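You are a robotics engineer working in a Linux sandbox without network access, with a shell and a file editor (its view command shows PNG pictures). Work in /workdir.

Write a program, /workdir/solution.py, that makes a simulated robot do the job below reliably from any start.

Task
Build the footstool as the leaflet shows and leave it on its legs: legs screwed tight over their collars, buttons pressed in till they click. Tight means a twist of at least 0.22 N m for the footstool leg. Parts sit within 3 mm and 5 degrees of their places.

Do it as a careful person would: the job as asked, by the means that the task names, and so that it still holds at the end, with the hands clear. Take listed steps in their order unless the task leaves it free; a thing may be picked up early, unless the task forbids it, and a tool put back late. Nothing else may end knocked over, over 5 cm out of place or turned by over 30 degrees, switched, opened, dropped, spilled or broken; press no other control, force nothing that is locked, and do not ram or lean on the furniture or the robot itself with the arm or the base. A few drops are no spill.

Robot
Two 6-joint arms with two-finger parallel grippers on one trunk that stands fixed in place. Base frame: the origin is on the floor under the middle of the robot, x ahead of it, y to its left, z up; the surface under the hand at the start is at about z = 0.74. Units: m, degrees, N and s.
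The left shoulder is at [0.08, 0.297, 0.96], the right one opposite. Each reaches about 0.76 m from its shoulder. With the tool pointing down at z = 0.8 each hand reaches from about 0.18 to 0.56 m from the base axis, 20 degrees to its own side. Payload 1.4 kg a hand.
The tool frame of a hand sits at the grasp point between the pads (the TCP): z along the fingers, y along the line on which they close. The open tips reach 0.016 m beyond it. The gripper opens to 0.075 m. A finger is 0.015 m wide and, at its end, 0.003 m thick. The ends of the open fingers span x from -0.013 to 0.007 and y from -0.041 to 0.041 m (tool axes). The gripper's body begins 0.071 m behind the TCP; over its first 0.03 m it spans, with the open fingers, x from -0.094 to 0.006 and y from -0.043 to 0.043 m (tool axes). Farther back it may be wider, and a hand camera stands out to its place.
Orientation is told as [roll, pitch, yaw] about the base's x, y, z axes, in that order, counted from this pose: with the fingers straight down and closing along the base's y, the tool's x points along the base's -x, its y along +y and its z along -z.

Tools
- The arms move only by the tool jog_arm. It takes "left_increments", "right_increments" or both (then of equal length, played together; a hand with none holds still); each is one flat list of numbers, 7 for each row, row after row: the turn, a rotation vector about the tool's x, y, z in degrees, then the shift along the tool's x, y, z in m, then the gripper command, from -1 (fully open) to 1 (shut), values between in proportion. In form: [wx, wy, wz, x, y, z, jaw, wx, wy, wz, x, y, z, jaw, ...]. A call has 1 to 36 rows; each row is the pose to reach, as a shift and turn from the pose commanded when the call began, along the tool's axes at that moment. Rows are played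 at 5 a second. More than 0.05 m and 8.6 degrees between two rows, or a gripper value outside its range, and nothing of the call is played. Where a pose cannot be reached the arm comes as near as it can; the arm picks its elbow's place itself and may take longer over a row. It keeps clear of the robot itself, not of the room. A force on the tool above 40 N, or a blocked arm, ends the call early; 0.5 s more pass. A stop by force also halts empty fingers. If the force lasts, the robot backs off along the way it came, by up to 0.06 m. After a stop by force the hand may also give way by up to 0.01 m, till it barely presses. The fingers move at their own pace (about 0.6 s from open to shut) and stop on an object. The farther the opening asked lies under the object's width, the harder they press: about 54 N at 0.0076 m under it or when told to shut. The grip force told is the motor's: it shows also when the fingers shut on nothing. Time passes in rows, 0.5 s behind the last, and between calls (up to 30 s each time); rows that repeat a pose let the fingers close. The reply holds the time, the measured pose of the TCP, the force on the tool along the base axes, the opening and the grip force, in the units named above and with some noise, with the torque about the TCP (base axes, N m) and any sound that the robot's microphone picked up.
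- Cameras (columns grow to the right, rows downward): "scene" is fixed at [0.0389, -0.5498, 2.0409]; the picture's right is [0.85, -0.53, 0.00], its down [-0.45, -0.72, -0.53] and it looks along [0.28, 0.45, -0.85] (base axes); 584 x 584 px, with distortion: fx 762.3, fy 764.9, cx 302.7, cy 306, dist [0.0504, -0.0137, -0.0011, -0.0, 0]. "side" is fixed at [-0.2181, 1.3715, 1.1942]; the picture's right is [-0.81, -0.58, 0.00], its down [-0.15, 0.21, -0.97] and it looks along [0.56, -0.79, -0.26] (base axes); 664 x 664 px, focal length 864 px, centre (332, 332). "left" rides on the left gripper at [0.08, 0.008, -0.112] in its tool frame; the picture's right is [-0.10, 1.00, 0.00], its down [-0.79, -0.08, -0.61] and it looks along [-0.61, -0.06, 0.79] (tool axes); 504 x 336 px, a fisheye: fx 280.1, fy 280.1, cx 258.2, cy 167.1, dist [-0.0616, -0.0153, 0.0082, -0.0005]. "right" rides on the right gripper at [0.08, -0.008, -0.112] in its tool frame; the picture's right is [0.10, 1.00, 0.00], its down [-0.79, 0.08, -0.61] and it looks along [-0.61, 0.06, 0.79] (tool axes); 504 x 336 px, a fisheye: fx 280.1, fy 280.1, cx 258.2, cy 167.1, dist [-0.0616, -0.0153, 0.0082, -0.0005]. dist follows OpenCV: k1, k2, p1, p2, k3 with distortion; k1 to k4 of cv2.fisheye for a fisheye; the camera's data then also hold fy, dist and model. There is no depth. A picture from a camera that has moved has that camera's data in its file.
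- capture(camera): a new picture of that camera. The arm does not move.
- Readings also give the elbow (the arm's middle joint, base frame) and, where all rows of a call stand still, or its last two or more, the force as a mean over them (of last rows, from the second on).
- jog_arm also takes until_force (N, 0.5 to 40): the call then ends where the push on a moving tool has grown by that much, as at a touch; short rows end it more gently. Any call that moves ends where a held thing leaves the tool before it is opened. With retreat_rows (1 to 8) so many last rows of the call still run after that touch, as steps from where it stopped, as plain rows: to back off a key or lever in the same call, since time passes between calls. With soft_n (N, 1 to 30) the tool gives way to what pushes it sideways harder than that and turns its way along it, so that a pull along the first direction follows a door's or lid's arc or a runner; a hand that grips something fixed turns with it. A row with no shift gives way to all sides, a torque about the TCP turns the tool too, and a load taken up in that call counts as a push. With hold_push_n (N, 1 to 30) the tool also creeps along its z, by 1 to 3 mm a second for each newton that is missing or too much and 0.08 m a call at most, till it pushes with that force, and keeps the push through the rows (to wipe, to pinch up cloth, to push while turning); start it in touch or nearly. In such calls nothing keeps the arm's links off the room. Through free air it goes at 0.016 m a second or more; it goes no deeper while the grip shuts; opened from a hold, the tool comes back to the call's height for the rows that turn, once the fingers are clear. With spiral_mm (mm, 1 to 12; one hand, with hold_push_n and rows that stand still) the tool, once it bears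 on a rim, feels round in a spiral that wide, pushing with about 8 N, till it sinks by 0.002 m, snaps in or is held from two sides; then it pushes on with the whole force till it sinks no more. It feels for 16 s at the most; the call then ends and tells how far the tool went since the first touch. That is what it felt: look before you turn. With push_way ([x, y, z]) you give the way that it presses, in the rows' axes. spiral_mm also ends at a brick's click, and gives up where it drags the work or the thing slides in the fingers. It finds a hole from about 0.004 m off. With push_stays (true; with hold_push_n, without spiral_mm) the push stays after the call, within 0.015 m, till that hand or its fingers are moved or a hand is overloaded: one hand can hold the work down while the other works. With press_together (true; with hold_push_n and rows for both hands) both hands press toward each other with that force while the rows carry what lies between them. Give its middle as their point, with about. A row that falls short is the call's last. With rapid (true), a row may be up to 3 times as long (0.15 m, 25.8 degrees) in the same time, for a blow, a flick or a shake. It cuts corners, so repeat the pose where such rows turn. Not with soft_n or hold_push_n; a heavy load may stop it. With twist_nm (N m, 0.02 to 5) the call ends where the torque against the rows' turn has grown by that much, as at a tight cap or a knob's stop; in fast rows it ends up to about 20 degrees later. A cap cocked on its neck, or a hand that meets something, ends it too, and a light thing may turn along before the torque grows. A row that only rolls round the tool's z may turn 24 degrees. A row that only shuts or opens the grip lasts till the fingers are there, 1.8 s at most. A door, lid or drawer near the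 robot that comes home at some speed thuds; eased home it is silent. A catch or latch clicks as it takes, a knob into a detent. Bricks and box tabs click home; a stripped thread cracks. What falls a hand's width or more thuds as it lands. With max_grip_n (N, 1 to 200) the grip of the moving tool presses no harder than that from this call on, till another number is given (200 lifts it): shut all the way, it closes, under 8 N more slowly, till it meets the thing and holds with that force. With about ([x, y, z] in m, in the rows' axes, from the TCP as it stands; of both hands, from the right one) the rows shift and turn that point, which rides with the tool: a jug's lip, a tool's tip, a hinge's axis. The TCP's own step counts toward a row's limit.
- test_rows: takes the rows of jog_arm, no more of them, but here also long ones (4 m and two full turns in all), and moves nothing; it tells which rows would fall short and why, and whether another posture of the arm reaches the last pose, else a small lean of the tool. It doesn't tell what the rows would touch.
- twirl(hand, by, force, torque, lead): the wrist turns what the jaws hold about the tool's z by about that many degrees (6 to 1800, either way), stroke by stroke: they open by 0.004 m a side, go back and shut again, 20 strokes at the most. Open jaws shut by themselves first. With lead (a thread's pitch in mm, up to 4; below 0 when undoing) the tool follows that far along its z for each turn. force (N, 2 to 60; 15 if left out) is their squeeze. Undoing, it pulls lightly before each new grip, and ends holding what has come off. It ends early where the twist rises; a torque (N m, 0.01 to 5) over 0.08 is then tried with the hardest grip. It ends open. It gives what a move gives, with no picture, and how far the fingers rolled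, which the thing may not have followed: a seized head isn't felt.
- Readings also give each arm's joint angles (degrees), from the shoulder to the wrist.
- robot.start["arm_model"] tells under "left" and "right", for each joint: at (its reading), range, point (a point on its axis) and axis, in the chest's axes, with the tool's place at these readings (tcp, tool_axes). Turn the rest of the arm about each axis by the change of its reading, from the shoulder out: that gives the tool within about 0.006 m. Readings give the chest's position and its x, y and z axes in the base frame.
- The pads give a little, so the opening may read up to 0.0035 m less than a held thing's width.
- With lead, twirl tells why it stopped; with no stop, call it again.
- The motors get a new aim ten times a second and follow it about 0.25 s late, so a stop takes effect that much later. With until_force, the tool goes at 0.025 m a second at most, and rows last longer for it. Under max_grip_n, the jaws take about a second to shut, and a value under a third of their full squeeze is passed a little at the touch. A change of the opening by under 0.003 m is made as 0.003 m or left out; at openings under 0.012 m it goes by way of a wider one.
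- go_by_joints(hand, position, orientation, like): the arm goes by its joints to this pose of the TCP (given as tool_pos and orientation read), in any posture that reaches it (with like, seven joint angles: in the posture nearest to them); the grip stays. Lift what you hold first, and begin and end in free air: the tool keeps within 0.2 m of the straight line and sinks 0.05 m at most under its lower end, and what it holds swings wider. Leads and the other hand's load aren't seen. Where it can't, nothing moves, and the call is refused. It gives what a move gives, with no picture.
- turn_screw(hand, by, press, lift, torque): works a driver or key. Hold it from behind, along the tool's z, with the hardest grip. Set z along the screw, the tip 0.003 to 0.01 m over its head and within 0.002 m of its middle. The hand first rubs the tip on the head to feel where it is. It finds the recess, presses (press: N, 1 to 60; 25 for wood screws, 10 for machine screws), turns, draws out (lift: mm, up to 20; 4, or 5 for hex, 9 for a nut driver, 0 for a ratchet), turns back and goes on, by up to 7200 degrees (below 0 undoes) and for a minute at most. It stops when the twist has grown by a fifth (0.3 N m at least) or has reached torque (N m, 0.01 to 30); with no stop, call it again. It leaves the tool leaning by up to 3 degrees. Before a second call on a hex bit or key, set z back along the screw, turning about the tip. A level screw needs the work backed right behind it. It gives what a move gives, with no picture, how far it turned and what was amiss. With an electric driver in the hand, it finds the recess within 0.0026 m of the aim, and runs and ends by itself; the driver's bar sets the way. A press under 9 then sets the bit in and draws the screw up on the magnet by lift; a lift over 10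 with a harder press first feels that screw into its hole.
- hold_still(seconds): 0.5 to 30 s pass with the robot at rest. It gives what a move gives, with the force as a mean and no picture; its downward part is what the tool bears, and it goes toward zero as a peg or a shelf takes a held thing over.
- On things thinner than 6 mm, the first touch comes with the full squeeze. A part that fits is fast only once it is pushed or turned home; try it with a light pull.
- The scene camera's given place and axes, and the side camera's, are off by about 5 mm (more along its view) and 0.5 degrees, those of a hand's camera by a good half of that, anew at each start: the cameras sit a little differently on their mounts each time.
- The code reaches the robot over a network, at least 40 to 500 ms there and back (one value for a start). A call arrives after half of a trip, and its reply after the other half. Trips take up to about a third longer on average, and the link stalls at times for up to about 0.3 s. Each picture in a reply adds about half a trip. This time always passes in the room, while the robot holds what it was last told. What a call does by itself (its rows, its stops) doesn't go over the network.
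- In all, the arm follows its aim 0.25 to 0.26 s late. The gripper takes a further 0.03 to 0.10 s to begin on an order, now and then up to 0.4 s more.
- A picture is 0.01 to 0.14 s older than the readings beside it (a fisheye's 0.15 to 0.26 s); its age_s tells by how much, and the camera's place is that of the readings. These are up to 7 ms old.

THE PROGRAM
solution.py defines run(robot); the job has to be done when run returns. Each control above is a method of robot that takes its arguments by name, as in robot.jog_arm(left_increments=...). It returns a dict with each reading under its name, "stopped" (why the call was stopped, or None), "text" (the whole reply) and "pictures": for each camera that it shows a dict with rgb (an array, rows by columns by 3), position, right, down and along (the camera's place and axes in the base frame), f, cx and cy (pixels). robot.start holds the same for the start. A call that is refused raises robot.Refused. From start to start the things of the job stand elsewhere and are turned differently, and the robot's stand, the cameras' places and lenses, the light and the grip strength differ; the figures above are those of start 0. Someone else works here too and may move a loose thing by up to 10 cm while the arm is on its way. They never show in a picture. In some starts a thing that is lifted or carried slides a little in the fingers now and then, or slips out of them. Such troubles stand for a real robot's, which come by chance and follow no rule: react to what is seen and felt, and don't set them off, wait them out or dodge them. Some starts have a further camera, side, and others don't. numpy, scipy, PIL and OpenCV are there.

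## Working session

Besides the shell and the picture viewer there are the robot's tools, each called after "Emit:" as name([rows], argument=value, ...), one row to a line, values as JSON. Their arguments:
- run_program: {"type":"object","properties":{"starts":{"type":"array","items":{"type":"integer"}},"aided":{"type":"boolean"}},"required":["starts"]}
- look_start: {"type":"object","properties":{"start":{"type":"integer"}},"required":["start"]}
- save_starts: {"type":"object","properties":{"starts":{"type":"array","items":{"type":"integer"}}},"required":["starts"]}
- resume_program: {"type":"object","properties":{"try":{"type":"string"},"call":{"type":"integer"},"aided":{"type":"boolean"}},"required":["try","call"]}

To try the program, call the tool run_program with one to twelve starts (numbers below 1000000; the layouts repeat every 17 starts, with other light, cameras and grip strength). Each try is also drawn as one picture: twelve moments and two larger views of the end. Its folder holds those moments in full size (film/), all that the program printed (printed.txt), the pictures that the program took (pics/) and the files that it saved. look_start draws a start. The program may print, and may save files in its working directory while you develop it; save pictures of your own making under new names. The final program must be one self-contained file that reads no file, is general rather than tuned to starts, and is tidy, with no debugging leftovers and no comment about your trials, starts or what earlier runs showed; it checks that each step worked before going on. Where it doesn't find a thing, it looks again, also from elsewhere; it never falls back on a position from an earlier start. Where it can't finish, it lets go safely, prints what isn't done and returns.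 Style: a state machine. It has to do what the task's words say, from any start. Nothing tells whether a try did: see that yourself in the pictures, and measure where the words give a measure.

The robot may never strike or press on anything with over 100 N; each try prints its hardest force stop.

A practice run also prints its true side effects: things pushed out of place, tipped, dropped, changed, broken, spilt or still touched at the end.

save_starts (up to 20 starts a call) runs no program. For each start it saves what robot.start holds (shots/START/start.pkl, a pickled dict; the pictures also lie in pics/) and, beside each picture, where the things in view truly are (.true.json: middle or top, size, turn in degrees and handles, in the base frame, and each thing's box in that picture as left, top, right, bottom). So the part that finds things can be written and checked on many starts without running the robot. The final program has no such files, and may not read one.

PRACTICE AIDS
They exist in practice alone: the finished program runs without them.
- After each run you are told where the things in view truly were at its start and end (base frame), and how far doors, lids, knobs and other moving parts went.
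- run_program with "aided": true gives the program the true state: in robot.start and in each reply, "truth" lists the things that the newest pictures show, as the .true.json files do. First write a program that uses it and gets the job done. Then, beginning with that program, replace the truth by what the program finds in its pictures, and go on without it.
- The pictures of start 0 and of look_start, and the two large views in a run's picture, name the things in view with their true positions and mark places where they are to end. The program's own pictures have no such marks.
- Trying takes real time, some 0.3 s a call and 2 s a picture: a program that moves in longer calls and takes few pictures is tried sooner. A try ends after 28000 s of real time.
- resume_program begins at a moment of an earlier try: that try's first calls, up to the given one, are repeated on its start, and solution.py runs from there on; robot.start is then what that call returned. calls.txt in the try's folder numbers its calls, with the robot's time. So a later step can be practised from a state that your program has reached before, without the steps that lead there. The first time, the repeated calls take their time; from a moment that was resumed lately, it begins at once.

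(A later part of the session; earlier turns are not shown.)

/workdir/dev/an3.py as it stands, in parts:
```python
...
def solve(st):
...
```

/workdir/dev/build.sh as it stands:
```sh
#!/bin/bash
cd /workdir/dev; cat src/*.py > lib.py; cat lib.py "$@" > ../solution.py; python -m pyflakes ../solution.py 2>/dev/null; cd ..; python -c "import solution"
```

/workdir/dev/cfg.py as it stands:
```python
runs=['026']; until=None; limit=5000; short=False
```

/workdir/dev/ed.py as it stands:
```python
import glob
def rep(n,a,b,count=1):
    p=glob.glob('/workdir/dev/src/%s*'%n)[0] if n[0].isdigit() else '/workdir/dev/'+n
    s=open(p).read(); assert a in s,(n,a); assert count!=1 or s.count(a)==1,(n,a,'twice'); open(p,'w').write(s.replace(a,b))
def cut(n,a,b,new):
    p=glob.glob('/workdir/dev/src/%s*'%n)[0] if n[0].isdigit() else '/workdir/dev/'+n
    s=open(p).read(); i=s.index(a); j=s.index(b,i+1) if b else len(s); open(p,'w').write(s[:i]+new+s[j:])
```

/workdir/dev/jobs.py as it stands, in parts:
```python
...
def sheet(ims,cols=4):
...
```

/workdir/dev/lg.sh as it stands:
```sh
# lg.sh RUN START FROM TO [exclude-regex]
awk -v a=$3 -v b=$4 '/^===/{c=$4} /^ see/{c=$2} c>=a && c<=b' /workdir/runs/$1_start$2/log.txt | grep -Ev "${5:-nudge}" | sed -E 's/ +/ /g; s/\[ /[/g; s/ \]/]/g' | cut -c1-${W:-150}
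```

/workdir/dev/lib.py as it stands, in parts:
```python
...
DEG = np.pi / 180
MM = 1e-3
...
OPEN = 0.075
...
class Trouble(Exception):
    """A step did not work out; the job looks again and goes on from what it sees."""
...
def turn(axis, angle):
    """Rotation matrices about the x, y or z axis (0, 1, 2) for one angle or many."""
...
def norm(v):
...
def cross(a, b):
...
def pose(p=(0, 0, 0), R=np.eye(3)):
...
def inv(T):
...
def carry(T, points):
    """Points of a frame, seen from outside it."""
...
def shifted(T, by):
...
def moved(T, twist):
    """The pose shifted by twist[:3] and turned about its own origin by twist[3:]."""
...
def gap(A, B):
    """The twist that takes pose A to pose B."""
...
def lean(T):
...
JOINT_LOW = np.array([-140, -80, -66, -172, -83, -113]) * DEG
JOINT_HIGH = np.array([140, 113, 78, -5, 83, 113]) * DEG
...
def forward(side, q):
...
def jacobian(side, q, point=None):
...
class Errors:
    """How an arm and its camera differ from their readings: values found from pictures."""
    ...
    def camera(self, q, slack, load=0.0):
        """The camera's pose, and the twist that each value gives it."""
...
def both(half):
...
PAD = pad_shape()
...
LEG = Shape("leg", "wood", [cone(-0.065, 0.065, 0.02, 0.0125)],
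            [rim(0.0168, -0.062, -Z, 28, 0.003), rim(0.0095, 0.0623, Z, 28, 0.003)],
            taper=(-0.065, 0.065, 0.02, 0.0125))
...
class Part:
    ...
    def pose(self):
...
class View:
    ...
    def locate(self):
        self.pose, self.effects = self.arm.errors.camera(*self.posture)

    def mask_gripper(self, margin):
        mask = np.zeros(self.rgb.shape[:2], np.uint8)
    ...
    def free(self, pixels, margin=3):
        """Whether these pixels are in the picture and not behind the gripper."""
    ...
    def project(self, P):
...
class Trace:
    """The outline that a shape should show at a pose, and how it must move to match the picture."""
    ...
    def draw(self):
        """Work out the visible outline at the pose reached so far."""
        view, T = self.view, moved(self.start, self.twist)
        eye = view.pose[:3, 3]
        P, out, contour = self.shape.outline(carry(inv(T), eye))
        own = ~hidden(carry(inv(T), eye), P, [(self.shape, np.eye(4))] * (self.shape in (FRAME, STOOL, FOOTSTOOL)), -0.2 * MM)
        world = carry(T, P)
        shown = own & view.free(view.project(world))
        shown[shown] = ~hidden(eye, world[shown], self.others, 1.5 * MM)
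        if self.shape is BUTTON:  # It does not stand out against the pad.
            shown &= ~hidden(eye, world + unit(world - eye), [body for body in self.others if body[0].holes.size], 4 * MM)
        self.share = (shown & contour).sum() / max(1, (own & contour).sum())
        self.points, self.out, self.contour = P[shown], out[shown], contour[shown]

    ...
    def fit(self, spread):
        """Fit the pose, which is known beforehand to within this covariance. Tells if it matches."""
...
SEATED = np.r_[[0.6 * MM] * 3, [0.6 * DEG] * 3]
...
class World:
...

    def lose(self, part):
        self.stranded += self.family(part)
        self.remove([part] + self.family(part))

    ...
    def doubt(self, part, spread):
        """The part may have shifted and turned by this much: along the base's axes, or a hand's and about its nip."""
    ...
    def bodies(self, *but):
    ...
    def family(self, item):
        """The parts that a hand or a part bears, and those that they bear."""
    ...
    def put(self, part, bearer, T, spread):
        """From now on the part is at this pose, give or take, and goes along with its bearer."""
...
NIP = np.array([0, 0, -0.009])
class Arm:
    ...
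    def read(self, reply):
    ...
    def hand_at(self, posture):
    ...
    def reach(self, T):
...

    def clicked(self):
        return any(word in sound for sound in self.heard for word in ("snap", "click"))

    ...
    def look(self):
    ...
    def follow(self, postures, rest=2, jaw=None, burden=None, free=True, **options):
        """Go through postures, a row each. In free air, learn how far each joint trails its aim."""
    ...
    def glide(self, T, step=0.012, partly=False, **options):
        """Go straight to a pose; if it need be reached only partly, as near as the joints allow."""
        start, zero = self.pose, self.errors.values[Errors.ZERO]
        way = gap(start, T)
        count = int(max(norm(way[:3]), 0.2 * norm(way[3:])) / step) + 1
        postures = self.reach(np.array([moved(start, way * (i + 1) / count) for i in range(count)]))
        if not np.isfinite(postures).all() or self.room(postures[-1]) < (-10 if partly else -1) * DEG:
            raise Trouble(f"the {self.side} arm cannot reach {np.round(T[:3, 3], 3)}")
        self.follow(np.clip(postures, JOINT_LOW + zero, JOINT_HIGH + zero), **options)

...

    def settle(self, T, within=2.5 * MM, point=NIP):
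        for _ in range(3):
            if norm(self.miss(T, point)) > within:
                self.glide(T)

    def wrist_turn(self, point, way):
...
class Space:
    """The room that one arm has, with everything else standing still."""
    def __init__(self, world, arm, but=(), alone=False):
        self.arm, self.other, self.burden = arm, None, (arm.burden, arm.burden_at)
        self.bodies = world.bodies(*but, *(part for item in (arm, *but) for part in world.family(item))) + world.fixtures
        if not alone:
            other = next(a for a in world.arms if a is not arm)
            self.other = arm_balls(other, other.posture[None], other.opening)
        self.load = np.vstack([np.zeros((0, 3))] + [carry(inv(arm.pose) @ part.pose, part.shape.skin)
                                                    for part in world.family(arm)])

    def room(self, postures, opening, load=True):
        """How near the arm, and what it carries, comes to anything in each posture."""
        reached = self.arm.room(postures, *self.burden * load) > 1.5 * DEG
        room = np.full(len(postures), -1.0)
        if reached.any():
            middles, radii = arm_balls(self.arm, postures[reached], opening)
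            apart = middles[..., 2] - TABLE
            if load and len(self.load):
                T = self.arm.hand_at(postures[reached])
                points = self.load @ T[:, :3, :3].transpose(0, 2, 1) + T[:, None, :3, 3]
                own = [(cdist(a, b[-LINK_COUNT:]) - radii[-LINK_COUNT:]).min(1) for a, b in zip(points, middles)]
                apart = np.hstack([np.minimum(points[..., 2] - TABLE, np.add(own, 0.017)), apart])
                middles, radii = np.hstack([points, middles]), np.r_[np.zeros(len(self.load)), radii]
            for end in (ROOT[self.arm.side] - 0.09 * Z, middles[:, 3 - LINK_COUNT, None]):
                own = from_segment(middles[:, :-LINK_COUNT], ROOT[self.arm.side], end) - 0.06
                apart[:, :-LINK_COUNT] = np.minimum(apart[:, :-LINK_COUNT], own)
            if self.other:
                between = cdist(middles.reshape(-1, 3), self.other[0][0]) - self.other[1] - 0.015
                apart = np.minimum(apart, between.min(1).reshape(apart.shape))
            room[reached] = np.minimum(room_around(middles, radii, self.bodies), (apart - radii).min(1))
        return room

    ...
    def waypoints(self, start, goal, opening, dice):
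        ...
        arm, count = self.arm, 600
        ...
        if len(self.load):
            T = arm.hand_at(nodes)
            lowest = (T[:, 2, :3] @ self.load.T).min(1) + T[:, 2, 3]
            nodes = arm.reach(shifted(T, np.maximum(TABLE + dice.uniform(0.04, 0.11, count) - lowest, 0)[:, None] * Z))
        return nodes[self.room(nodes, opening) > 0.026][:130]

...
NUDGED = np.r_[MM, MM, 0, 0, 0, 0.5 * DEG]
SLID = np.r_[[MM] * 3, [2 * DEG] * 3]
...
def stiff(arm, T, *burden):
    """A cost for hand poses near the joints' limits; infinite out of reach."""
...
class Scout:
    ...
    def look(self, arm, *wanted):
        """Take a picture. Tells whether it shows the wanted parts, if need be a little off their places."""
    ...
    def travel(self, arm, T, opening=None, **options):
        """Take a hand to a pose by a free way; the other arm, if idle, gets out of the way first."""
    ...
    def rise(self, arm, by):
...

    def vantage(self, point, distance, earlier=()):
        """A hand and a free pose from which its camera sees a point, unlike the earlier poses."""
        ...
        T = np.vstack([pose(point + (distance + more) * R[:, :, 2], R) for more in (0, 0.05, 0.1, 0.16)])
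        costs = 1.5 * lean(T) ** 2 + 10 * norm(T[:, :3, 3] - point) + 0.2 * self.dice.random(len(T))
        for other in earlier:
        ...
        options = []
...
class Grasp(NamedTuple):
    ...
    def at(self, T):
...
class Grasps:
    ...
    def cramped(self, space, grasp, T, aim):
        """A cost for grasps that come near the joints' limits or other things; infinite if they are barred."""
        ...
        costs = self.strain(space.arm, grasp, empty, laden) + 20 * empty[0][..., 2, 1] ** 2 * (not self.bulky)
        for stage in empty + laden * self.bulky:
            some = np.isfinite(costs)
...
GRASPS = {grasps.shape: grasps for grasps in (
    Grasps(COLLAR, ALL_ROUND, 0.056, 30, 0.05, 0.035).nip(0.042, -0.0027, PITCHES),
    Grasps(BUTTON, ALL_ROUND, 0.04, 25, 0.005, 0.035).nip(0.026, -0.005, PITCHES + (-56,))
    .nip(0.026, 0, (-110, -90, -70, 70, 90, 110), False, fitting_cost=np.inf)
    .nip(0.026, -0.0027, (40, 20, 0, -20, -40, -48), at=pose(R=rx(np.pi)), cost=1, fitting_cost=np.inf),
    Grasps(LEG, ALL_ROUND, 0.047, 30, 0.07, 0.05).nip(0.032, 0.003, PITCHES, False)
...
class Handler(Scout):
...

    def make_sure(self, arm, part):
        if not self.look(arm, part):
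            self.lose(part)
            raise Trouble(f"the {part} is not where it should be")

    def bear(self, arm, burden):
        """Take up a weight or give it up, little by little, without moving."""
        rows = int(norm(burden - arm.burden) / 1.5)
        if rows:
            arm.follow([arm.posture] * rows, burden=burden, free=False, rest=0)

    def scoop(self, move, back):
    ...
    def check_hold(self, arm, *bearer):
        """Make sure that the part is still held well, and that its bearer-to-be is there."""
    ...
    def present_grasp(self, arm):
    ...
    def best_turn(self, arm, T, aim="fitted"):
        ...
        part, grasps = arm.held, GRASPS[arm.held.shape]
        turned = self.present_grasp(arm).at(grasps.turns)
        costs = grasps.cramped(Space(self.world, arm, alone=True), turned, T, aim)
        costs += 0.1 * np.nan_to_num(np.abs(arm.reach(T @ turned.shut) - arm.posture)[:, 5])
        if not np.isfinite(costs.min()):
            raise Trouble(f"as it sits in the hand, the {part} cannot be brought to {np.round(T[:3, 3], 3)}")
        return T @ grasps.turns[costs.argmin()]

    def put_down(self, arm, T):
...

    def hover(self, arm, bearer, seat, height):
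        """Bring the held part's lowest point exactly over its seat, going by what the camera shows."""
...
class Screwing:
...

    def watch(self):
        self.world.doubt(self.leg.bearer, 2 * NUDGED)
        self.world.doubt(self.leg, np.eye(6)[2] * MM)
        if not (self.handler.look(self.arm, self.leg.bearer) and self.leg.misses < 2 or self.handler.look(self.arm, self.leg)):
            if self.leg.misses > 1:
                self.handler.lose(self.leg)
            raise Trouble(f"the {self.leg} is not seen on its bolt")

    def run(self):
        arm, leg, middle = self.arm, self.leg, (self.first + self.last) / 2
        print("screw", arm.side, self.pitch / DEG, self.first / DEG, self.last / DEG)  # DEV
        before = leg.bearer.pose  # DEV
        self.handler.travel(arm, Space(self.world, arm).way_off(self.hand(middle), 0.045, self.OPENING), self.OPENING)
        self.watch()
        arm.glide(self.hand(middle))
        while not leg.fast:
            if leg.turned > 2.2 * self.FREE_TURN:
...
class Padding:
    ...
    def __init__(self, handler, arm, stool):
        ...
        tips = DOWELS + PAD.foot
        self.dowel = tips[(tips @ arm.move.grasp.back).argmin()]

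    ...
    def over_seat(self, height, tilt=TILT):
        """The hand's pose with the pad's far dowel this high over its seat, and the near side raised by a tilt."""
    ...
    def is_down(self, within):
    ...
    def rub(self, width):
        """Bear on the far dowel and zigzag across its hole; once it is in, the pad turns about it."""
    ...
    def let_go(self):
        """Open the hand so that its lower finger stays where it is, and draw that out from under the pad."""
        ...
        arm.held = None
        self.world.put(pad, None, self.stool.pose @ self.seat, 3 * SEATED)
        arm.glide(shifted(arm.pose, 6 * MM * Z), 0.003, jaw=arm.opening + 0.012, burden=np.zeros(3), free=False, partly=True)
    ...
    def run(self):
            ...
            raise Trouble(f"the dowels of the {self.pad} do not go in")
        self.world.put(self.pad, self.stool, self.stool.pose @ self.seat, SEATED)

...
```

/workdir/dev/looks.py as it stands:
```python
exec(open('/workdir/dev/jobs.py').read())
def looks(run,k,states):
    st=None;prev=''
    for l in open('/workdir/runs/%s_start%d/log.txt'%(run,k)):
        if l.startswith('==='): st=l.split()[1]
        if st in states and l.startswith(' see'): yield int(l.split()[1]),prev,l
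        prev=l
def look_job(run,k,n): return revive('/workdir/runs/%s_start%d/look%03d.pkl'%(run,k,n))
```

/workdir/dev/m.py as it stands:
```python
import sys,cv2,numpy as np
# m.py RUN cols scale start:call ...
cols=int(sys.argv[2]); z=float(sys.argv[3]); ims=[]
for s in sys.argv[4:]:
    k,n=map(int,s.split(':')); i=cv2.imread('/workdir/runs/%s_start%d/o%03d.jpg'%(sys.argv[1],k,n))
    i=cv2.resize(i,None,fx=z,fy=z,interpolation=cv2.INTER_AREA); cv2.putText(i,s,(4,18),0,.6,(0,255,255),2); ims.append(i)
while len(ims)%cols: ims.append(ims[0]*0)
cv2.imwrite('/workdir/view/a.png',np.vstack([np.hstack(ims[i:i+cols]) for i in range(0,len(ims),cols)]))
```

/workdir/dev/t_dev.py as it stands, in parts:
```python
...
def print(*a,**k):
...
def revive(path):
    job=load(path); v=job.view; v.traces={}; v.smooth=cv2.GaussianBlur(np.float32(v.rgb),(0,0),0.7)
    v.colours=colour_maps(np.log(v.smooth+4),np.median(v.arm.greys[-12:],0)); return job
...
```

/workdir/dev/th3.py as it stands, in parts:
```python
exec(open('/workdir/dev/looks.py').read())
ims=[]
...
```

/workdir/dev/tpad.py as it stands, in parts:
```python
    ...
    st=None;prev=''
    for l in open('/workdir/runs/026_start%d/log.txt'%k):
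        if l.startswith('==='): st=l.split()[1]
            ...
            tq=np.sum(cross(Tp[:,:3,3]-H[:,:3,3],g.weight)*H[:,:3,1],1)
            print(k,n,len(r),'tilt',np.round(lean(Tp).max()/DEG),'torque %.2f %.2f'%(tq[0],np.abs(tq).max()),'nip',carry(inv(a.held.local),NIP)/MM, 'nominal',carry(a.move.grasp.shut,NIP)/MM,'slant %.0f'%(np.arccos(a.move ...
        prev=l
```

View /workdir/view/a.png

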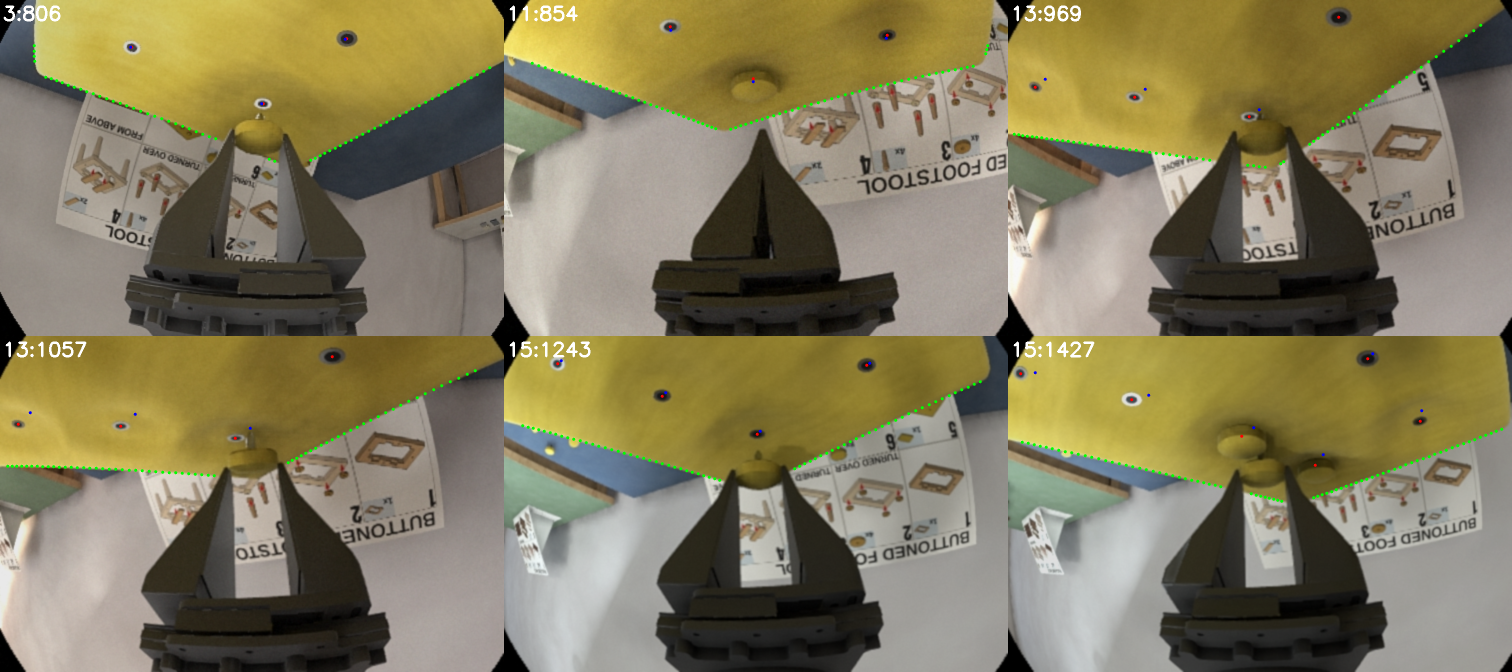

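```bash
cd /workdir/dev; python - <<'E'
import cv2,numpy as np
d='/workdir/runs/026_start13/'
a=[cv2.resize(cv2.imread(d+'o%d.jpg'%n),None,fx=.7,fy=.7,interpolation=cv2.INTER_AREA) for n in (944,948)]
f=cv2.imread(d+'film/10_2091s.png'); print(f.shape)
f=cv2.resize(f,(a[0].shape[1]*2,int(f.shape[0]*a[0].shape[1]*2/f.shape[1])))
cv2.imwrite('/workdir/view/a.png',np.vstack([np.hstack(a),f[:700]]))
E
```

```text
(400, 640, 3)
```

View /workdir/view/a.png

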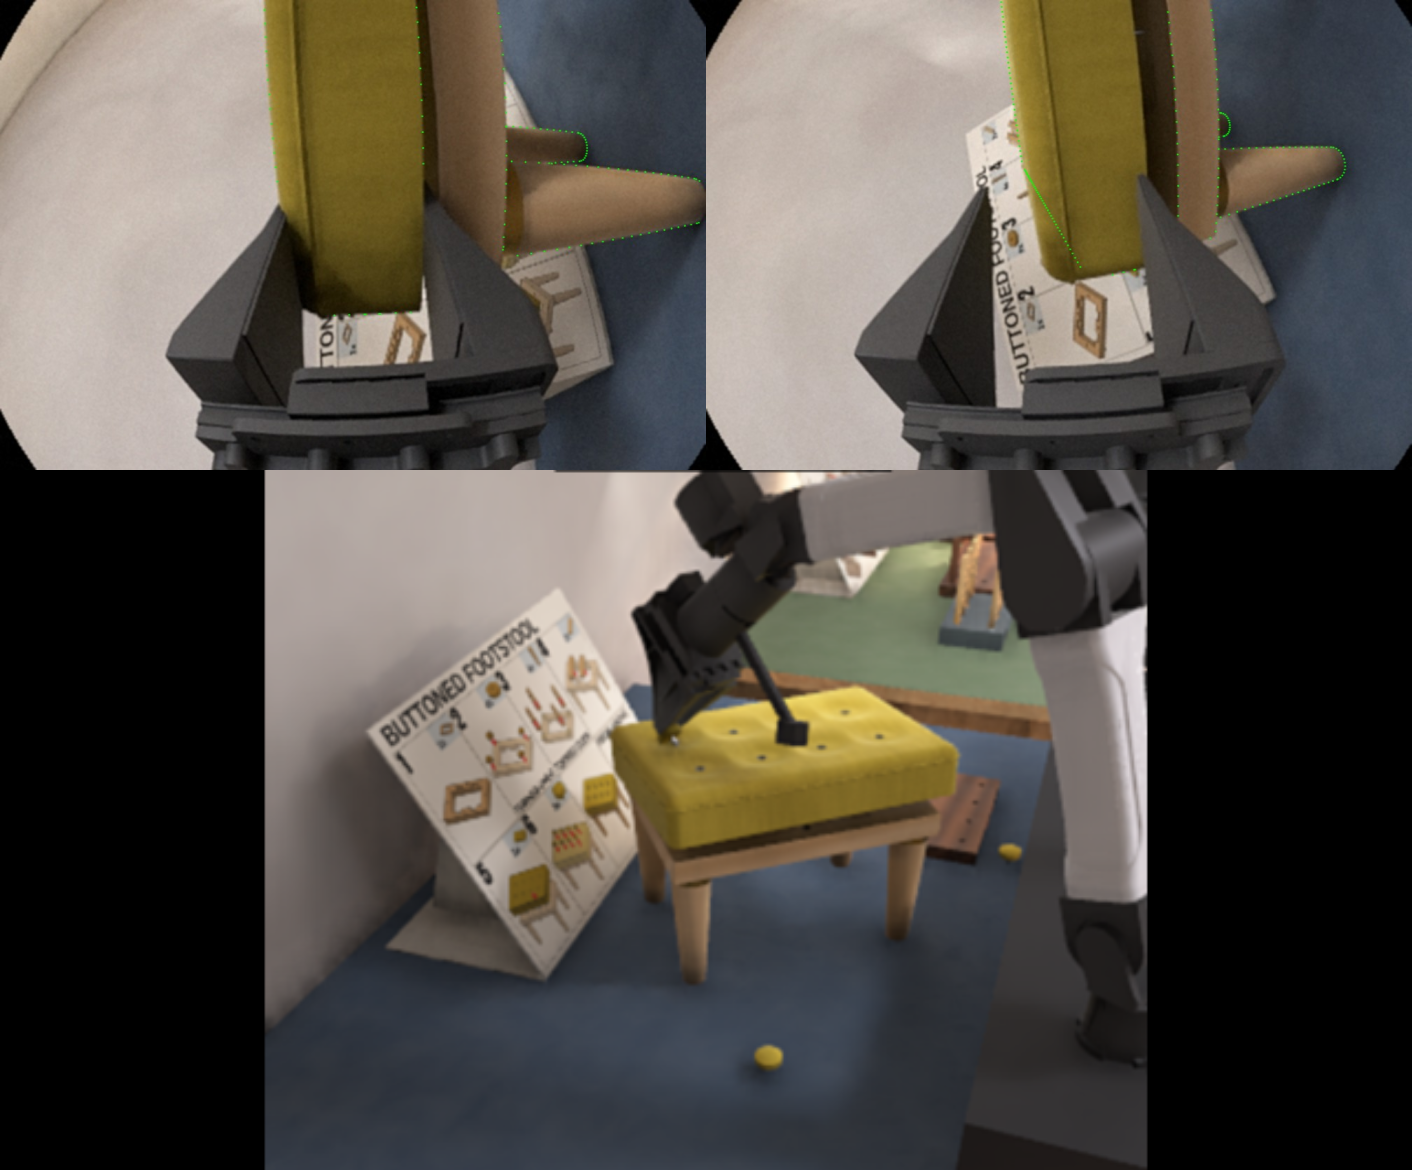

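```bash
cd /workdir/dev; python - <<'E'
from ed import *
# nearest posture within the limits
rep('40','''    def clicked(self):''','''    def within_limits(self, posture):
        """The posture within the joints' limits that brings the hand nearest to where this one would."""
        low, high = self.errors.values[Errors.ZERO] + [JOINT_LOW + DEG, JOINT_HIGH - DEG]
        T, q, weights = forward(self.side, posture), np.clip(posture, low, high), np.repeat([1, 0.1], 3)
        for _ in range(4 * (q != posture).any()):
            J = jacobian(self.side, q) * weights[:, None] * ((q > low) & (q < high))
            step = np.linalg.solve(J.T @ J + 1e-3 * np.eye(6), J.T @ (weights * gap(forward(self.side, q), T)))
            q = np.clip(q + step, low, high)
        return q

    def clicked(self):''')
rep('40','''        start, zero = self.pose, self.errors.values[Errors.ZERO]
        way = gap(start, T)''','''        start, way = self.pose, gap(self.pose, T)''')
rep('40','''        if not np.isfinite(postures).all() or self.room(postures[-1]) < (-10 if partly else -1) * DEG:
            raise Trouble(f"the {self.side} arm cannot reach {np.round(T[:3, 3], 3)}")
        self.follow(np.clip(postures, JOINT_LOW + zero, JOINT_HIGH + zero), **options)''','''        postures = [self.within_limits(posture) for posture in postures if np.isfinite(posture).all()]
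        short = gap(self.hand_at(postures[-1]), T) if postures else way
        if not postures or max(norm(short[:3]), 0.1 * norm(short[3:])) > (0.03 if partly else 0.004):
            raise Trouble(f"the {self.side} arm cannot reach {np.round(T[:3, 3], 3)}")
        self.follow(postures, **options)''')
# level routes
rep('50','''                                                    for part in world.family(arm)])
''','''                                                    for part in world.family(arm)])
        # The pad is carried nearly level, or its weight turns it in the fingers.
        self.up = arm.held.local[:3, 2] if arm.held and arm.held.shape is PAD else None
''')
rep('50','''        room = np.full(len(postures), -1.0)
''','''        if load and self.up is not None:
            tilts = np.arccos(self.arm.hand_at(np.vstack([postures, self.arm.posture]))[:, 2, :3] @ (0.9999 * self.up))
            reached &= tilts[:-1] < max(tilts[-1], 20 * DEG) + 4 * DEG
        room = np.full(len(postures), -1.0)
''')
rep('50','''            T = arm.hand_at(nodes)
''','''            T = arm.hand_at(nodes)
            if self.up is not None:
                T[:, :3, :3] = Rotation.from_rotvec(cross(T[:, :3, :3] @ self.up, 0.9 * Z)).as_matrix() @ T[:, :3, :3]
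''')
# planning: the pad sags in the fingers
rep('60','''        for stage in empty + laden * self.bulky:''','''        if self.shape is PAD and aim == "fitted":  # It may sag in the fingers, which the wrist has to make up for.
            sagged = [laden[0] @ pose(R=turn(axis, angle)) for axis in (0, 2) for angle in both(4 * DEG)]
            costs += np.minimum(np.max([stiff(space.arm, hand) for hand in sagged], 0), 5)
        for stage in empty + laden * self.bulky:''')
rep('60','''        turned = self.present_grasp(arm).at(grasps.turns)
        costs = grasps.cramped(Space(self.world, arm, alone=True), turned, T, aim)
        costs += 0.1 * np.nan_to_num(np.abs(arm.reach(T @ turned.shut) - arm.posture)[:, 5])
        if not np.isfinite(costs.min()):
            raise Trouble(f"as it sits in the hand, the {part} cannot be brought to {np.round(T[:3, 3], 3)}")
        return T @ grasps.turns[costs.argmin()]
''','''        present, planned = self.present_grasp(arm), arm.move.grasp
        for grasp in [present] + [planned] * bool(norm(gap(present.shut, planned.shut)[3:]) < 8 * DEG):
            turned = grasp.at(grasps.turns)
            costs = grasps.cramped(Space(self.world, arm, alone=True), turned, T, aim)
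            costs += 0.1 * np.nan_to_num(np.abs(arm.reach(T @ turned.shut) - arm.posture)[:, 5])
            if np.isfinite(costs.min()):
                return T @ grasps.turns[costs.argmin()]
        raise Trouble(f"as it sits in the hand, the {part} cannot be brought to {np.round(T[:3, 3], 3)}")
''')
rep('55','''def vantage(self, point, distance, earlier=()):''','''def vantage(self, point, distance, earlier=(), slant=0.0):''')
rep('55','''1.5 * lean(T) ** 2 + 10''','''1.5 * (lean(T) - slant) ** 2 + 10''')
rep('75','''        self.dowel = tips''','''        self.onlooker, self.dowel = None, tips''')
cut('75','    def hover','    def rub','''    def watch(self):
        """The hand that holds the pad sees it only edge on; the other hand's camera has the last word."""
        if self.arm.held:
            self.handler.check_hold(self.arm, self.stool)
            self.is_down(0)  # DEV
            self.world.doubt(self.pad, SLID * [3, 0.5, 3, 0.2, 1.5, 0.2])
        return self.onlooker and self.handler.look(self.onlooker, self.pad, self.stool)

    def hover(self):
        arm = self.arm
        for height in (0.022, 0.016):
            self.watch()
            self.is_down(0)  # DEV
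            arm.settle(self.over_seat(height), MM, carry(self.pad.local, self.dowel), partly=True)

''')
cut('75','''        self.world.put(pad, None, self.stool''','''        self.world.put(self.pad, self.stool''','''        self.world.put(pad, None, self.stool.pose @ self.seat, 6 * SEATED)
        arm.glide(shifted(arm.pose, 6 * MM * Z), 0.003, jaw=arm.opening + 0.012, burden=np.zeros(3), free=False, partly=True)
        arm.glide(shifted(arm.pose, 0.034 * self.back), 0.004, free=False, partly=True)
        arm.settle(shifted(pad.pose @ arm.move.grasp.entry, -2 * MM * Z), 8 * MM, partly=True)
        self.handler.rise(arm, 0.04)
        self.world.doubt(self.stool, 2 * NUDGED)
        if not self.watch():
            self.handler.inspect(pad, 0.15)

    def run(self):
        arm = self.arm
        self.handler.travel(arm, self.over_seat(0.045))
        with suppress(Trouble):
            other, T = self.handler.vantage(self.stool.place + 0.03 * Z, 0.2, slant=50 * DEG)
            self.handler.travel(other, T, OPEN)
            self.onlooker = other
        for width in (4 * MM, 6 * MM, 5 * MM, 8 * MM):
            self.hover()
            self.rub(width)
            self.watch()
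            if self.is_down(5.5 * MM):
                self.let_go()
                break
            arm.glide(self.over_seat(0.02), 0.004, burden=GRASPS[PAD].weight, partly=True)
        if arm.held or not self.is_down(2.5 * MM):
            raise Trouble(f"the dowels of the {self.pad} do not go in")
''')
rep('40','''    def settle(self, T, within=2.5 * MM, point=NIP):''','''    def settle(self, T, within=2.5 * MM, point=NIP, **options):''')
rep('40','''                self.glide(T)
''','''                self.glide(T, **options)
''')
rep('55','''    def lose(self, part):''','''    def make_sure(self, arm, part):
        if not self.look(arm, part):
            self.lose(part)
            raise Trouble(f"the {part} is not where it should be")

    def inspect(self, part, distance):
        arm, T = self.vantage(part.place, distance)
        self.travel(arm, T, OPEN)
        self.make_sure(arm, part)

    def lose(self, part):''')
cut('60','    def make_sure','    def bear','')
E
bash build.sh t_dev.py; sed -i "s/^            r=Space/            t0=time.time(); r=Space/; s/len(r),'tilt'/len(r),'%.1fs'%(time.time()-t0),'tilt'/" tpad.py; python tpad.py 2>&1 | cut -c1-60
```

```text
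3 766 2 0.3s tilt 16.0 torque -0.09 0.09 nip [60.39 92.46  0
11 749 3 0.6s tilt 24.0 torque -0.00 0.05 nip [ 7.23 97.11 -
11 805 3 0.4s tilt 15.0 torque 0.00 0.12 nip [-0.71 92.45  0
13 904 3 0.3s tilt 17.0 torque -0.17 0.17 nip [106.51  92.35
15 842 3 0.5s tilt 16.0 torque -0.08 0.08 nip [63.69 92.69 -
15 959 3 0.5s tilt 16.0 torque -0.09 0.09 nip [68.64 93.06 -
15 1002 3 0.5s tilt 17.0 torque -0.07 0.07 nip [66.87 95.04 
15 1121 3 0.4s tilt 16.0 torque -0.08 0.08 nip [59.32 93.92 
16 720 3 0.4s tilt 19.0 torque -0.07 0.07 nip [59.39 92.29  
9 680 2 0.4s tilt 21.0 torque -0.09 0.09 nip [ 56.83 -97.37 
```

```bash
cd /workdir/dev; W=120 bash lg.sh 026 11 944 985 'nudge' | head -24; echo; W=120 bash lg.sh 026 16 1028 1062 'nudge' | head -30; echo;  W=120 bash lg.sh 026 10 39 60 'nudge' | head -12; echo;  W=120 bash lg.sh 026 10 112 128 'nudge' | head -12; echo; W=120 bash lg.sh 026 13 72 90 'nudge' | head -12
```

```text
 see 947 l [-0.35 -0.26 -0.27] 
released [-0.48 0.21 -2.02 -0.84 2.6 0.03] TRUE [-0. 0. 0.] tilt 0
=== buttons call 948 t 1956 cpu 67
fetch button at [0.175, -0.07, 0.757] left cost 2.6 pitch 20 False
 see 950 l [-0.65 -0.47 0.24] 
lost sight of the button at [0.175, -0.07, 0.757]
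buttons: the button at [0.175, -0.07, 0.757] is not where it should be
=== buttons call 951 t 1963 cpu 67
 see 956 l [0.26 0.98 0.31] 
 see 959 r [-0.64 -1.55 -0.21] 
 see 961 r [-0.57 0.81 0.14] 
 see 963 r [1.21 -0.46 0.05] 
 see 965 r [-0.16 0.78 0.29] 
 see 967 r [-0.5 0.05 0.05] !but:0.50/-1
 find button tilt 0 [175.07 -69.9 758.] match 0.72
fetch button at [0.175, -0.07, 0.758] left cost 3.2 pitch 20 False
 see 971 l [-0.08 -0.67 -0.17] 
lost sight of the button at [0.175, -0.07, 0.758]
buttons: the button at [0.175, -0.07, 0.758] is not where it should be
=== buttons call 972 t 2028 cpu 76
 see 977 l [-0.06 1.16 0.12] 
 see 980 r [-0.45 -1.07 -0.64] 
 see 982 r [-0.55 0.7 0.19] 
 see 984 r [1.52 -0.38 -0.11] 

=== buttons call 1031 t 1798 cpu 65
fetch button at [0.52, -0.155, 0.757] right cost 2.3 pitch 0 [0.32 0.1 0.75]
 see 1034 r [-0.25 -0.67 -0.22] 
grasp miss [0.69 -0.2 -1.24]
 see 1040 r [-0.18 -0.85 0.17] !but:0.48/-1
grip 0.0098 29.8
buttons: the fingers missed the button at [0.52, -0.155, 0.757]
=== buttons call 1042 t 1818 cpu 66
fetch button at [0.454, -0.214, 0.757] right cost 2.0 pitch 0 [0.32 0.1 0.75]
 see 1047 r [0.32 1.86 0.25] !but:0.45/-1
grasp miss [-0.33 0.88 -0.3]
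 see 1050 r [0.13 -0.55 0.43] !but:0.40/-1
grip 0.0249 21.0
lifted [3.92 0.63 35.89 0.05 -0.34 -0.08] [0. 0. -1.8] [1.02 -1.09 -0.25 0.32 0.58 -0.57]
 see 1055 r [0.03 -0.01 -0.28] !but:0.50/-1 but:1.00/0
seen [3.99 0.92 35.58 -0.84 -0.83 -0.14]
 see 1057 r [-0.22 -0.18 -0.6] but:1.00/0
put down [-0.56 -0.31 -1.25 -0.02 -0. -0.02] [0.5 -0.4 1.6]

=== clear_bench call 39 t 79 cpu 8
shift button at [0.501, 0.058, 0.758] left cost 2.6 pitch 28 [0.28 0.61 0.75] 135
 see 41 l [1.62 -1.33 -0.5] 
grasp miss [-2.48 1.12 -2.56]
 see 46 l [0.61 0.14 0.37] 
grip 0.0 35.9
clear_bench: the fingers missed the button at [0.5, 0.06, 0.758]
=== clear_bench call 49 t 95 cpu 8
shift button at [0.5, 0.06, 0.758] left cost 3.9 pitch 28 [0.28 0.61 0.75] 135
 see 54 l [-0.04 1.01 0.27] !but:0.35/-1
lost sight of the button at [0.5, 0.06, 0.758]
clear_bench: the button at [0.5, 0.06, 0.758] is not where it should be

 see 114 l [-0.12 0.83 -0.22] 
released [0.26 -0.76 -0.09 0.01 0.04 -0.23] 
=== clear_bench call 115 t 206 cpu 12
=== collars call 116 t 207 cpu 12
fetch collar at [0.638, -0.008, 0.745] left cost 4.0 pitch 44 False
 see 118 l [-0.56 -0.68 0.7] 
grasp miss [-0.89 0.9 -0.88]
grip 0.0 7.4
collars: the fingers missed the collar at [0.638, -0.008, 0.745]
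=== collars call 126 t 223 cpu 12
fetch collar at [0.392, -0.006, 0.744] left cost 1.9 pitch 35 False

 see 73 l [0.64 0.28 0.11] 
=== clear_bench call 74 t 150 cpu 10
shift slat at [0.21, 0.282, 0.746] left cost 4.3 pitch 30 [0.31 0.53 0.8] -169
 see 76 l [0.28 0.1 0.02] 
grasp miss [0.38 -0.29 -7.92]
grip 0.0003 58.9
clear_bench: the fingers missed the slat at [0.21, 0.282, 0.746]
=== clear_bench call 82 t 162 cpu 10
shift slat at [0.21, 0.282, 0.746] left cost 4.8 pitch 30 [0.31 0.53 0.8] -169
 see 87 l [-0.37 -0.2 0.07] !fra:0.22/-1
grasp miss [1.19 0.45 -7.48]
grip 0.0006 55.0
```

```bash
cd /workdir/dev; python m.py 026 3 0.5 11:950 16:1034 16:1040 10:46 10:118 13:76 9:62 6:358 5:386 2>&1 | tail -1; W=120 bash lg.sh 026 13 90 125 'nudge' | head -14; echo; W=150 bash lg.sh 026 9 56 100 'nudge' | head -24
```

```text
=== clear_bench call 92 t 176 cpu 10
shift slat at [0.215, 0.284, 0.746] left cost 4.7 pitch 20 [0.31 0.53 0.8] -169
 see 97 l [0.51 0.07 -0.18] 
grasp miss [0.6 0.49 -0.43]
grip 0.039 58.9
lifted [-2.77 -1.64 34.06 -0.04 0.63 31.84] [-0.1 -0.2 -2.5] [0.04 -0.02 -0.06 0.21 -0.05 0.16]
 see 102 l [-0.04 0.04 -0.07] sla:1.00/1
seen [-2.82 -1.73 33.51 -0.88 0.11 31.32]
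 see 104 l [0.42 -0.54 -0.33] sla:1.00/4
put down [3.22 5.92 0.71 0.73 -0.4 0.45] [0.3 -0.4 0.4]
 see 111 l [-0.52 0.46 0.06] 
released [1.53 -5.03 -0.09 0. 0. -0.01] 
=== clear_bench call 112 t 209 cpu 11
drag slat at [0.18, -0.003, 0.746] right cost 3.0 pitch 25 [0.04 0. 0.]

 see 59 l [0.3 -0.18 0.2] 
released [-0.92 -1.24 -0.46 -0.61 0.6 0.36] TRUE [-48. 150. -46.] tilt 47
=== clear_bench call 60 t 136 cpu 9
shift slat at [0.259, 0.105, 0.746] left cost 1.2 pitch 10 [0.35 0.63 0.8] 119
 see 62 l [-1.7 0.3 -0.36] !sla:0.39/-1
lost sight of the slat at [0.259, 0.105, 0.746]
clear_bench: the slat at [0.259, 0.105, 0.746] is not where it should be
=== clear_bench call 63 t 145 cpu 9
 see 65 l [0.44 0.04 0.33] 
 see 67 l [-0.01 0.66 0.06] 
 find slat tilt 0 [213.93 54.47 745.51] match 0.87
shift slat at [0.256, 0.321, 0.746] left cost 0.6 pitch 20 [0.35 0.63 0.8] 119
 see 69 l [0.11 0.18 -0.06] 
grasp miss [-2.36 -1.21 0.26]
grip 0.0389 52.7
lifted [0.77 0.04 35.51 -0.04 -0.26 0.01] [0.6 0.7 -2.8] [0.17 0.2 -0.76 0.44 -0.01 -0.21]
 see 75 l [0.28 0.11 0.09] sla:0.97/0
seen [1.06 0.35 35.5 -0.07 -0.45 0.15]
 see 77 l [0.91 -0.57 0.1] sla:0.91/37
put down [0.82 3.32 3.08 0.42 -0.34 -0.13] [-0.3 -0.2 1.6]
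 see 84 l [-0.27 -0.16 -0.15] 
released [-0.66 -0.48 -0.09 -0.01 0.01 -0.51] 
=== clear_bench call 85 t 187 cpu 10
shift slat at [0.214, 0.054, 0.746] left cost 16.8 pitch 10 [0.42 0.5 0.8] 119
```

View /workdir/view/a.png

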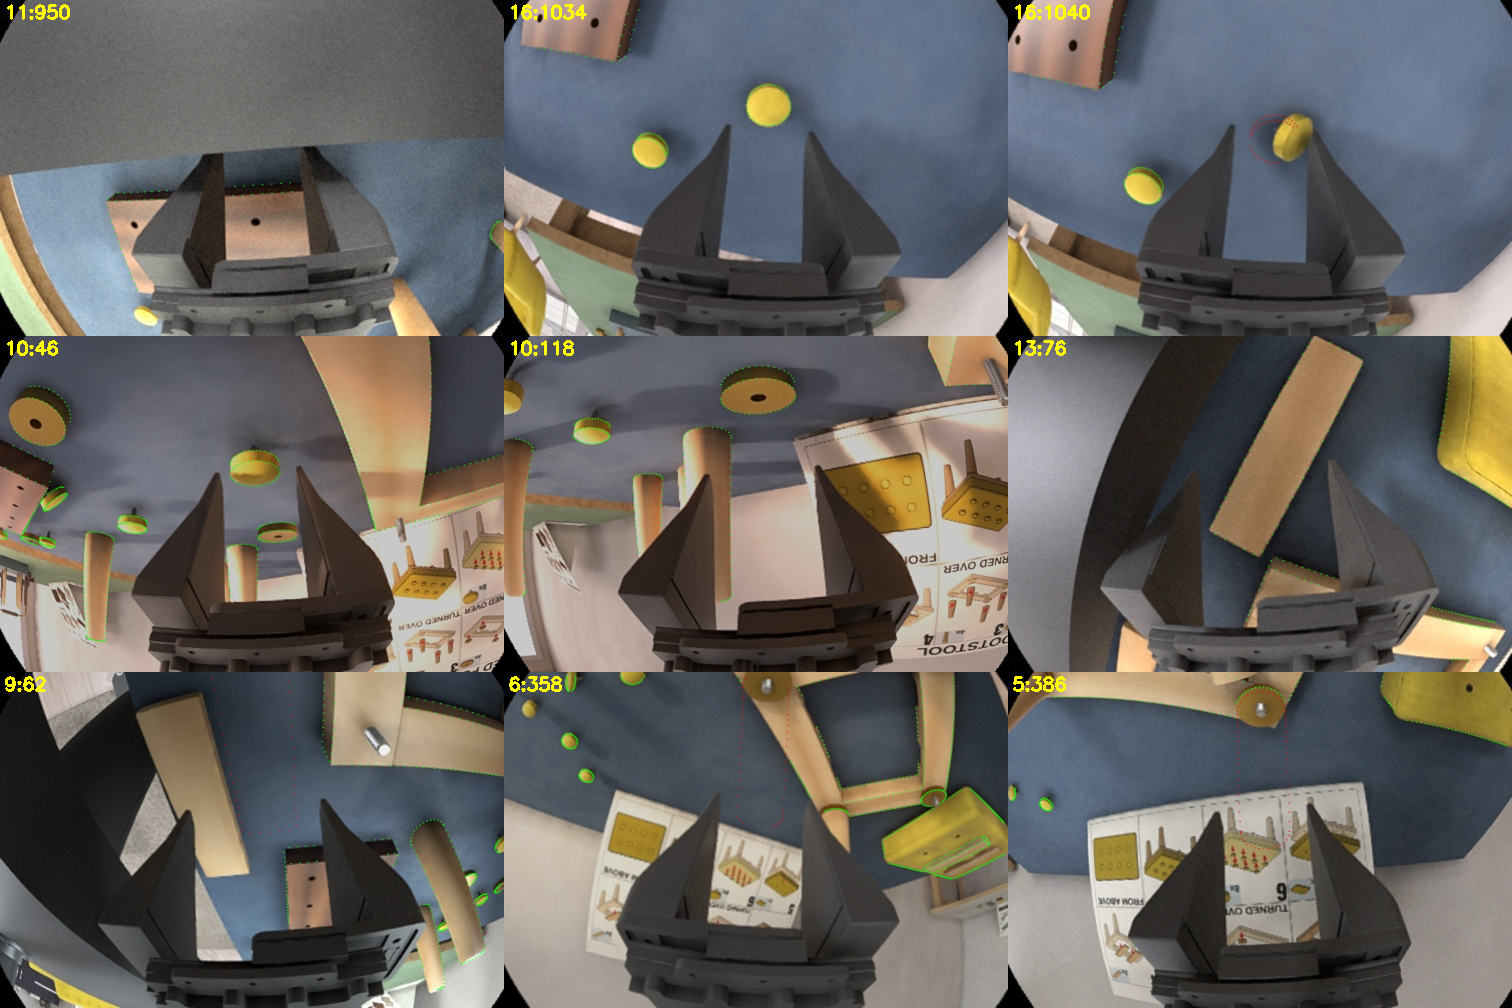

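```bash
cd /workdir/dev; grep -h "out of reach" ../runs/026_*/log.txt | grep STOP | cut -c1-520
```

```text
STOP ['time: 196.3', "left hand out of reach, approached as far as the arm can: row 1 (row 1: the arm would meet the robot's body; short by 0.008 m and 2.0 degrees)", "left joints allow a turn about the tool's z of: [0.0, -120.0]"] [-57.2   38.13  14.92 -42.89  -2.42  -1.49] [-57.62  38.78  15.58 -41.66  -3.36  -0.96] [ 0.6 -0.4  1.9]
```

```bash
cd /workdir/dev; python - <<'E'
from ed import *
rep('25','''        shown = own & view.free(view.project(world))
''','''        shown = own & view.free(view.project(world)) & (norm(world - view.palm) > 0.045)
''')
rep('10','''self.arm.errors.camera(*self.posture)
''','''self.arm.errors.camera(*self.posture)
        self.palm = carry(self.pose @ inv(self.arm.errors.drawn_mount), 0.07 * Z)  # What is near it lies in shadow.
''')
E
bash build.sh t_dev.py; cat > tl.py <<'E'
exec(open('/workdir/dev/looks.py').read())
import re
ims=[]
for k in (2,3,5,6,8,9,10,11,12,13,15,16):
    L=open('/workdir/runs/026_start%d/log.txt'%k).read().split('\n'); st=None; out=[]
    for i,l in enumerate(L):
        if l.startswith('==='): st=l.split()[1]
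        if l.startswith(' see'): n=int(l.split()[1])
        if st=='legs' and l.startswith('in hand'):
            nx=next(x for x in L[i+1:] if x.startswith(('in hand','released','lost','legs:')))
            j=look_job('026',k,n); v=j.view; a=v.arm; p=a.held; w=j.world
            old=carry(inv(p.local),NIP)
            best=None
            for dz in (0,.008,-.008):
                t=Trace(v,LEG,p.pose@pose(dz*Z),w.bodies(p)); t.fit(np.diag((4*SLID)**2))
                if best is None or t.match>best.match+.01: best=t
            t=best; T=moved(t.start,t.twist); new=carry(inv(T)@a.pose,NIP)
            res={'in':'again','re':'ok','lo':'FELL','le':'trouble'}[nx[:2]]
            out.append('%d %s o%.1f z%.0f>%.0f m%.2f'%(n,res,a.opening/MM,old[2]/MM,new[2]/MM,t.match))
            if res=='FELL' or (k,len(out)) in((3,1),(11,1)):
                im=cv2.resize(np.clip(v.rgb*min(2.2,200/np.percentile(v.rgb,97)),0,255).astype(np.uint8),None,fx=2,fy=2)
                for P,c in ((carry(T,t.points),(0,255,0)),):
                    for u in v.project(P): cv2.circle(im,tuple(np.round(u*2+.5).astype(int)),2,c,-1)
                im=im[:,340:700].copy(); cv2.putText(im,'%d:%d'%(k,n),(5,30),0,1,(255,255,0),2); ims.append(cv2.resize(im[...,::-1],None,fx=.7,fy=.7,interpolation=cv2.INTER_AREA))
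    print(k,' | '.join(out))
sheet(ims[:12],6)
E
python tl.py
```

```text
Traceback (most recent call last):
  File "/workdir/dev/tl.py", line 15, in <module>
    t=Trace(v,LEG,p.pose@pose(dz*Z),w.bodies(p)); t.fit(np.diag((4*SLID)**2))
  File "<string>", line 933, in __init__
  File "<string>", line 942, in draw
AttributeError: 'View' object has no attribute 'palm'
```

```bash
cd /workdir/dev; sed -i 's/v.traces={}; /v.traces={}; v.locate(); /' t_dev.py; python tl.py
```

```text
2 281 ok o30.2 z13>8 m1.00
3 244 ok o31.9 z4>4 m0.97 | 327 ok o31.3 z10>-3 m0.97 | 394 ok o31.3 z10>2 m0.97 | 564 ok o31.9 z2>2 m0.97
5 278 again o31.7 z3>3 m1.00 | 288 ok o31.9 z3>3 m0.97 | 376 FELL o30.8 z15>4 m1.00 | 451 ok o31.2 z11>4 m1.00 | 571 ok o30.9 z12>2 m0.90
6 262 ok o31.2 z11>3 m1.00 | 347 FELL o31.2 z11>14 m0.94 | 377 ok o32.0 z1>-9 m0.91 | 530 ok o32.0 z1>1 m1.00
8 322 ok o31.8 z3>4 m1.00 | 457 again o31.4 z3>3 m1.00 | 473 again o31.4 z3>3 m1.00 | 489 again o31.4 z3>3 m1.00 | 502 ok o31.4 z3>3 m1.00 | 571 again o31.4 z4>4 m0.97 | 587 ok o31.1 z12>4 m0.94 | 765 again o31.1 z6>5 m1.00 | 780 ok o31.1 z6>5 m1.00
9 248 ok o31.5 z9>-2 m1.00 | 323 ok o31.1 z12>2 m1.00 | 394 ok o31.9 z-1>-1 m0.87 | 495 ok o31.5 z5>-1 m0.86
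10 309 ok o31.5 z2>2 m0.93 | 421 ok o31.3 z2>2 m1.00 | 558 again o31.0 z8>3 m0.93 | 567 again o30.9 z8>4 m0.93 | 580 again o30.9 z8>4 m0.94 | 593 trouble o30.9 z7>4 m0.93 | 630 ok o31.5 z1>1 m0.97 | 747 again o31.9 z0>-0 m1.00 | 759 ok o31.9 z0>-0 m1.00
11 328 ok o31.1 z12>3 m0.94 | 410 ok o30.9 z14>5 m1.00 | 493 ok o30.9 z7>4 m0.97 | 584 ok o31.7 z2>0 m0.83
12 277 FELL o31.0 z8>3 m1.00 | 308 ok o31.7 z2>2 m0.91 | 399 FELL o31.2 z11>2 m1.00 | 462 ok o31.9 z1>2 m0.84 | 581 FELL o31.2 z6>4 m0.84
13 283 ok o31.5 z3>3 m1.00 | 364 again o31.2 z11>-0 m0.90 | 378 again o31.2 z11>-0 m0.97 | 392 again o31.2 z11>-0 m0.79 | 406 FELL o31.2 z11>7 m0.81 | 434 ok o31.8 z1>2 m0.93 | 582 ok o31.8 z3>-1 m0.94 | 723 ok o31.8 z3>2 m0.97
15 296 ok o31.7 z2>-1 m0.93 | 393 ok o31.7 z2>1 m1.00 | 490 again o31.7 z2>-1 m0.90 | 503 ok o31.7 z2>1 m0.85 | 595 ok o31.4 z2>2 m1.00
16 227 again o31.9 z3>2 m1.00 | 238 again o31.9 z3>2 m1.00 | 253 ok o31.9 z3>3 m1.00 | 365 ok o31.4 z2>2 m0.94 | 454 ok o31.9 z2>1 m1.00 | 527 again o30.8 z9>5 m0.88 | 533 ok o30.8 z8>5 m0.75
```

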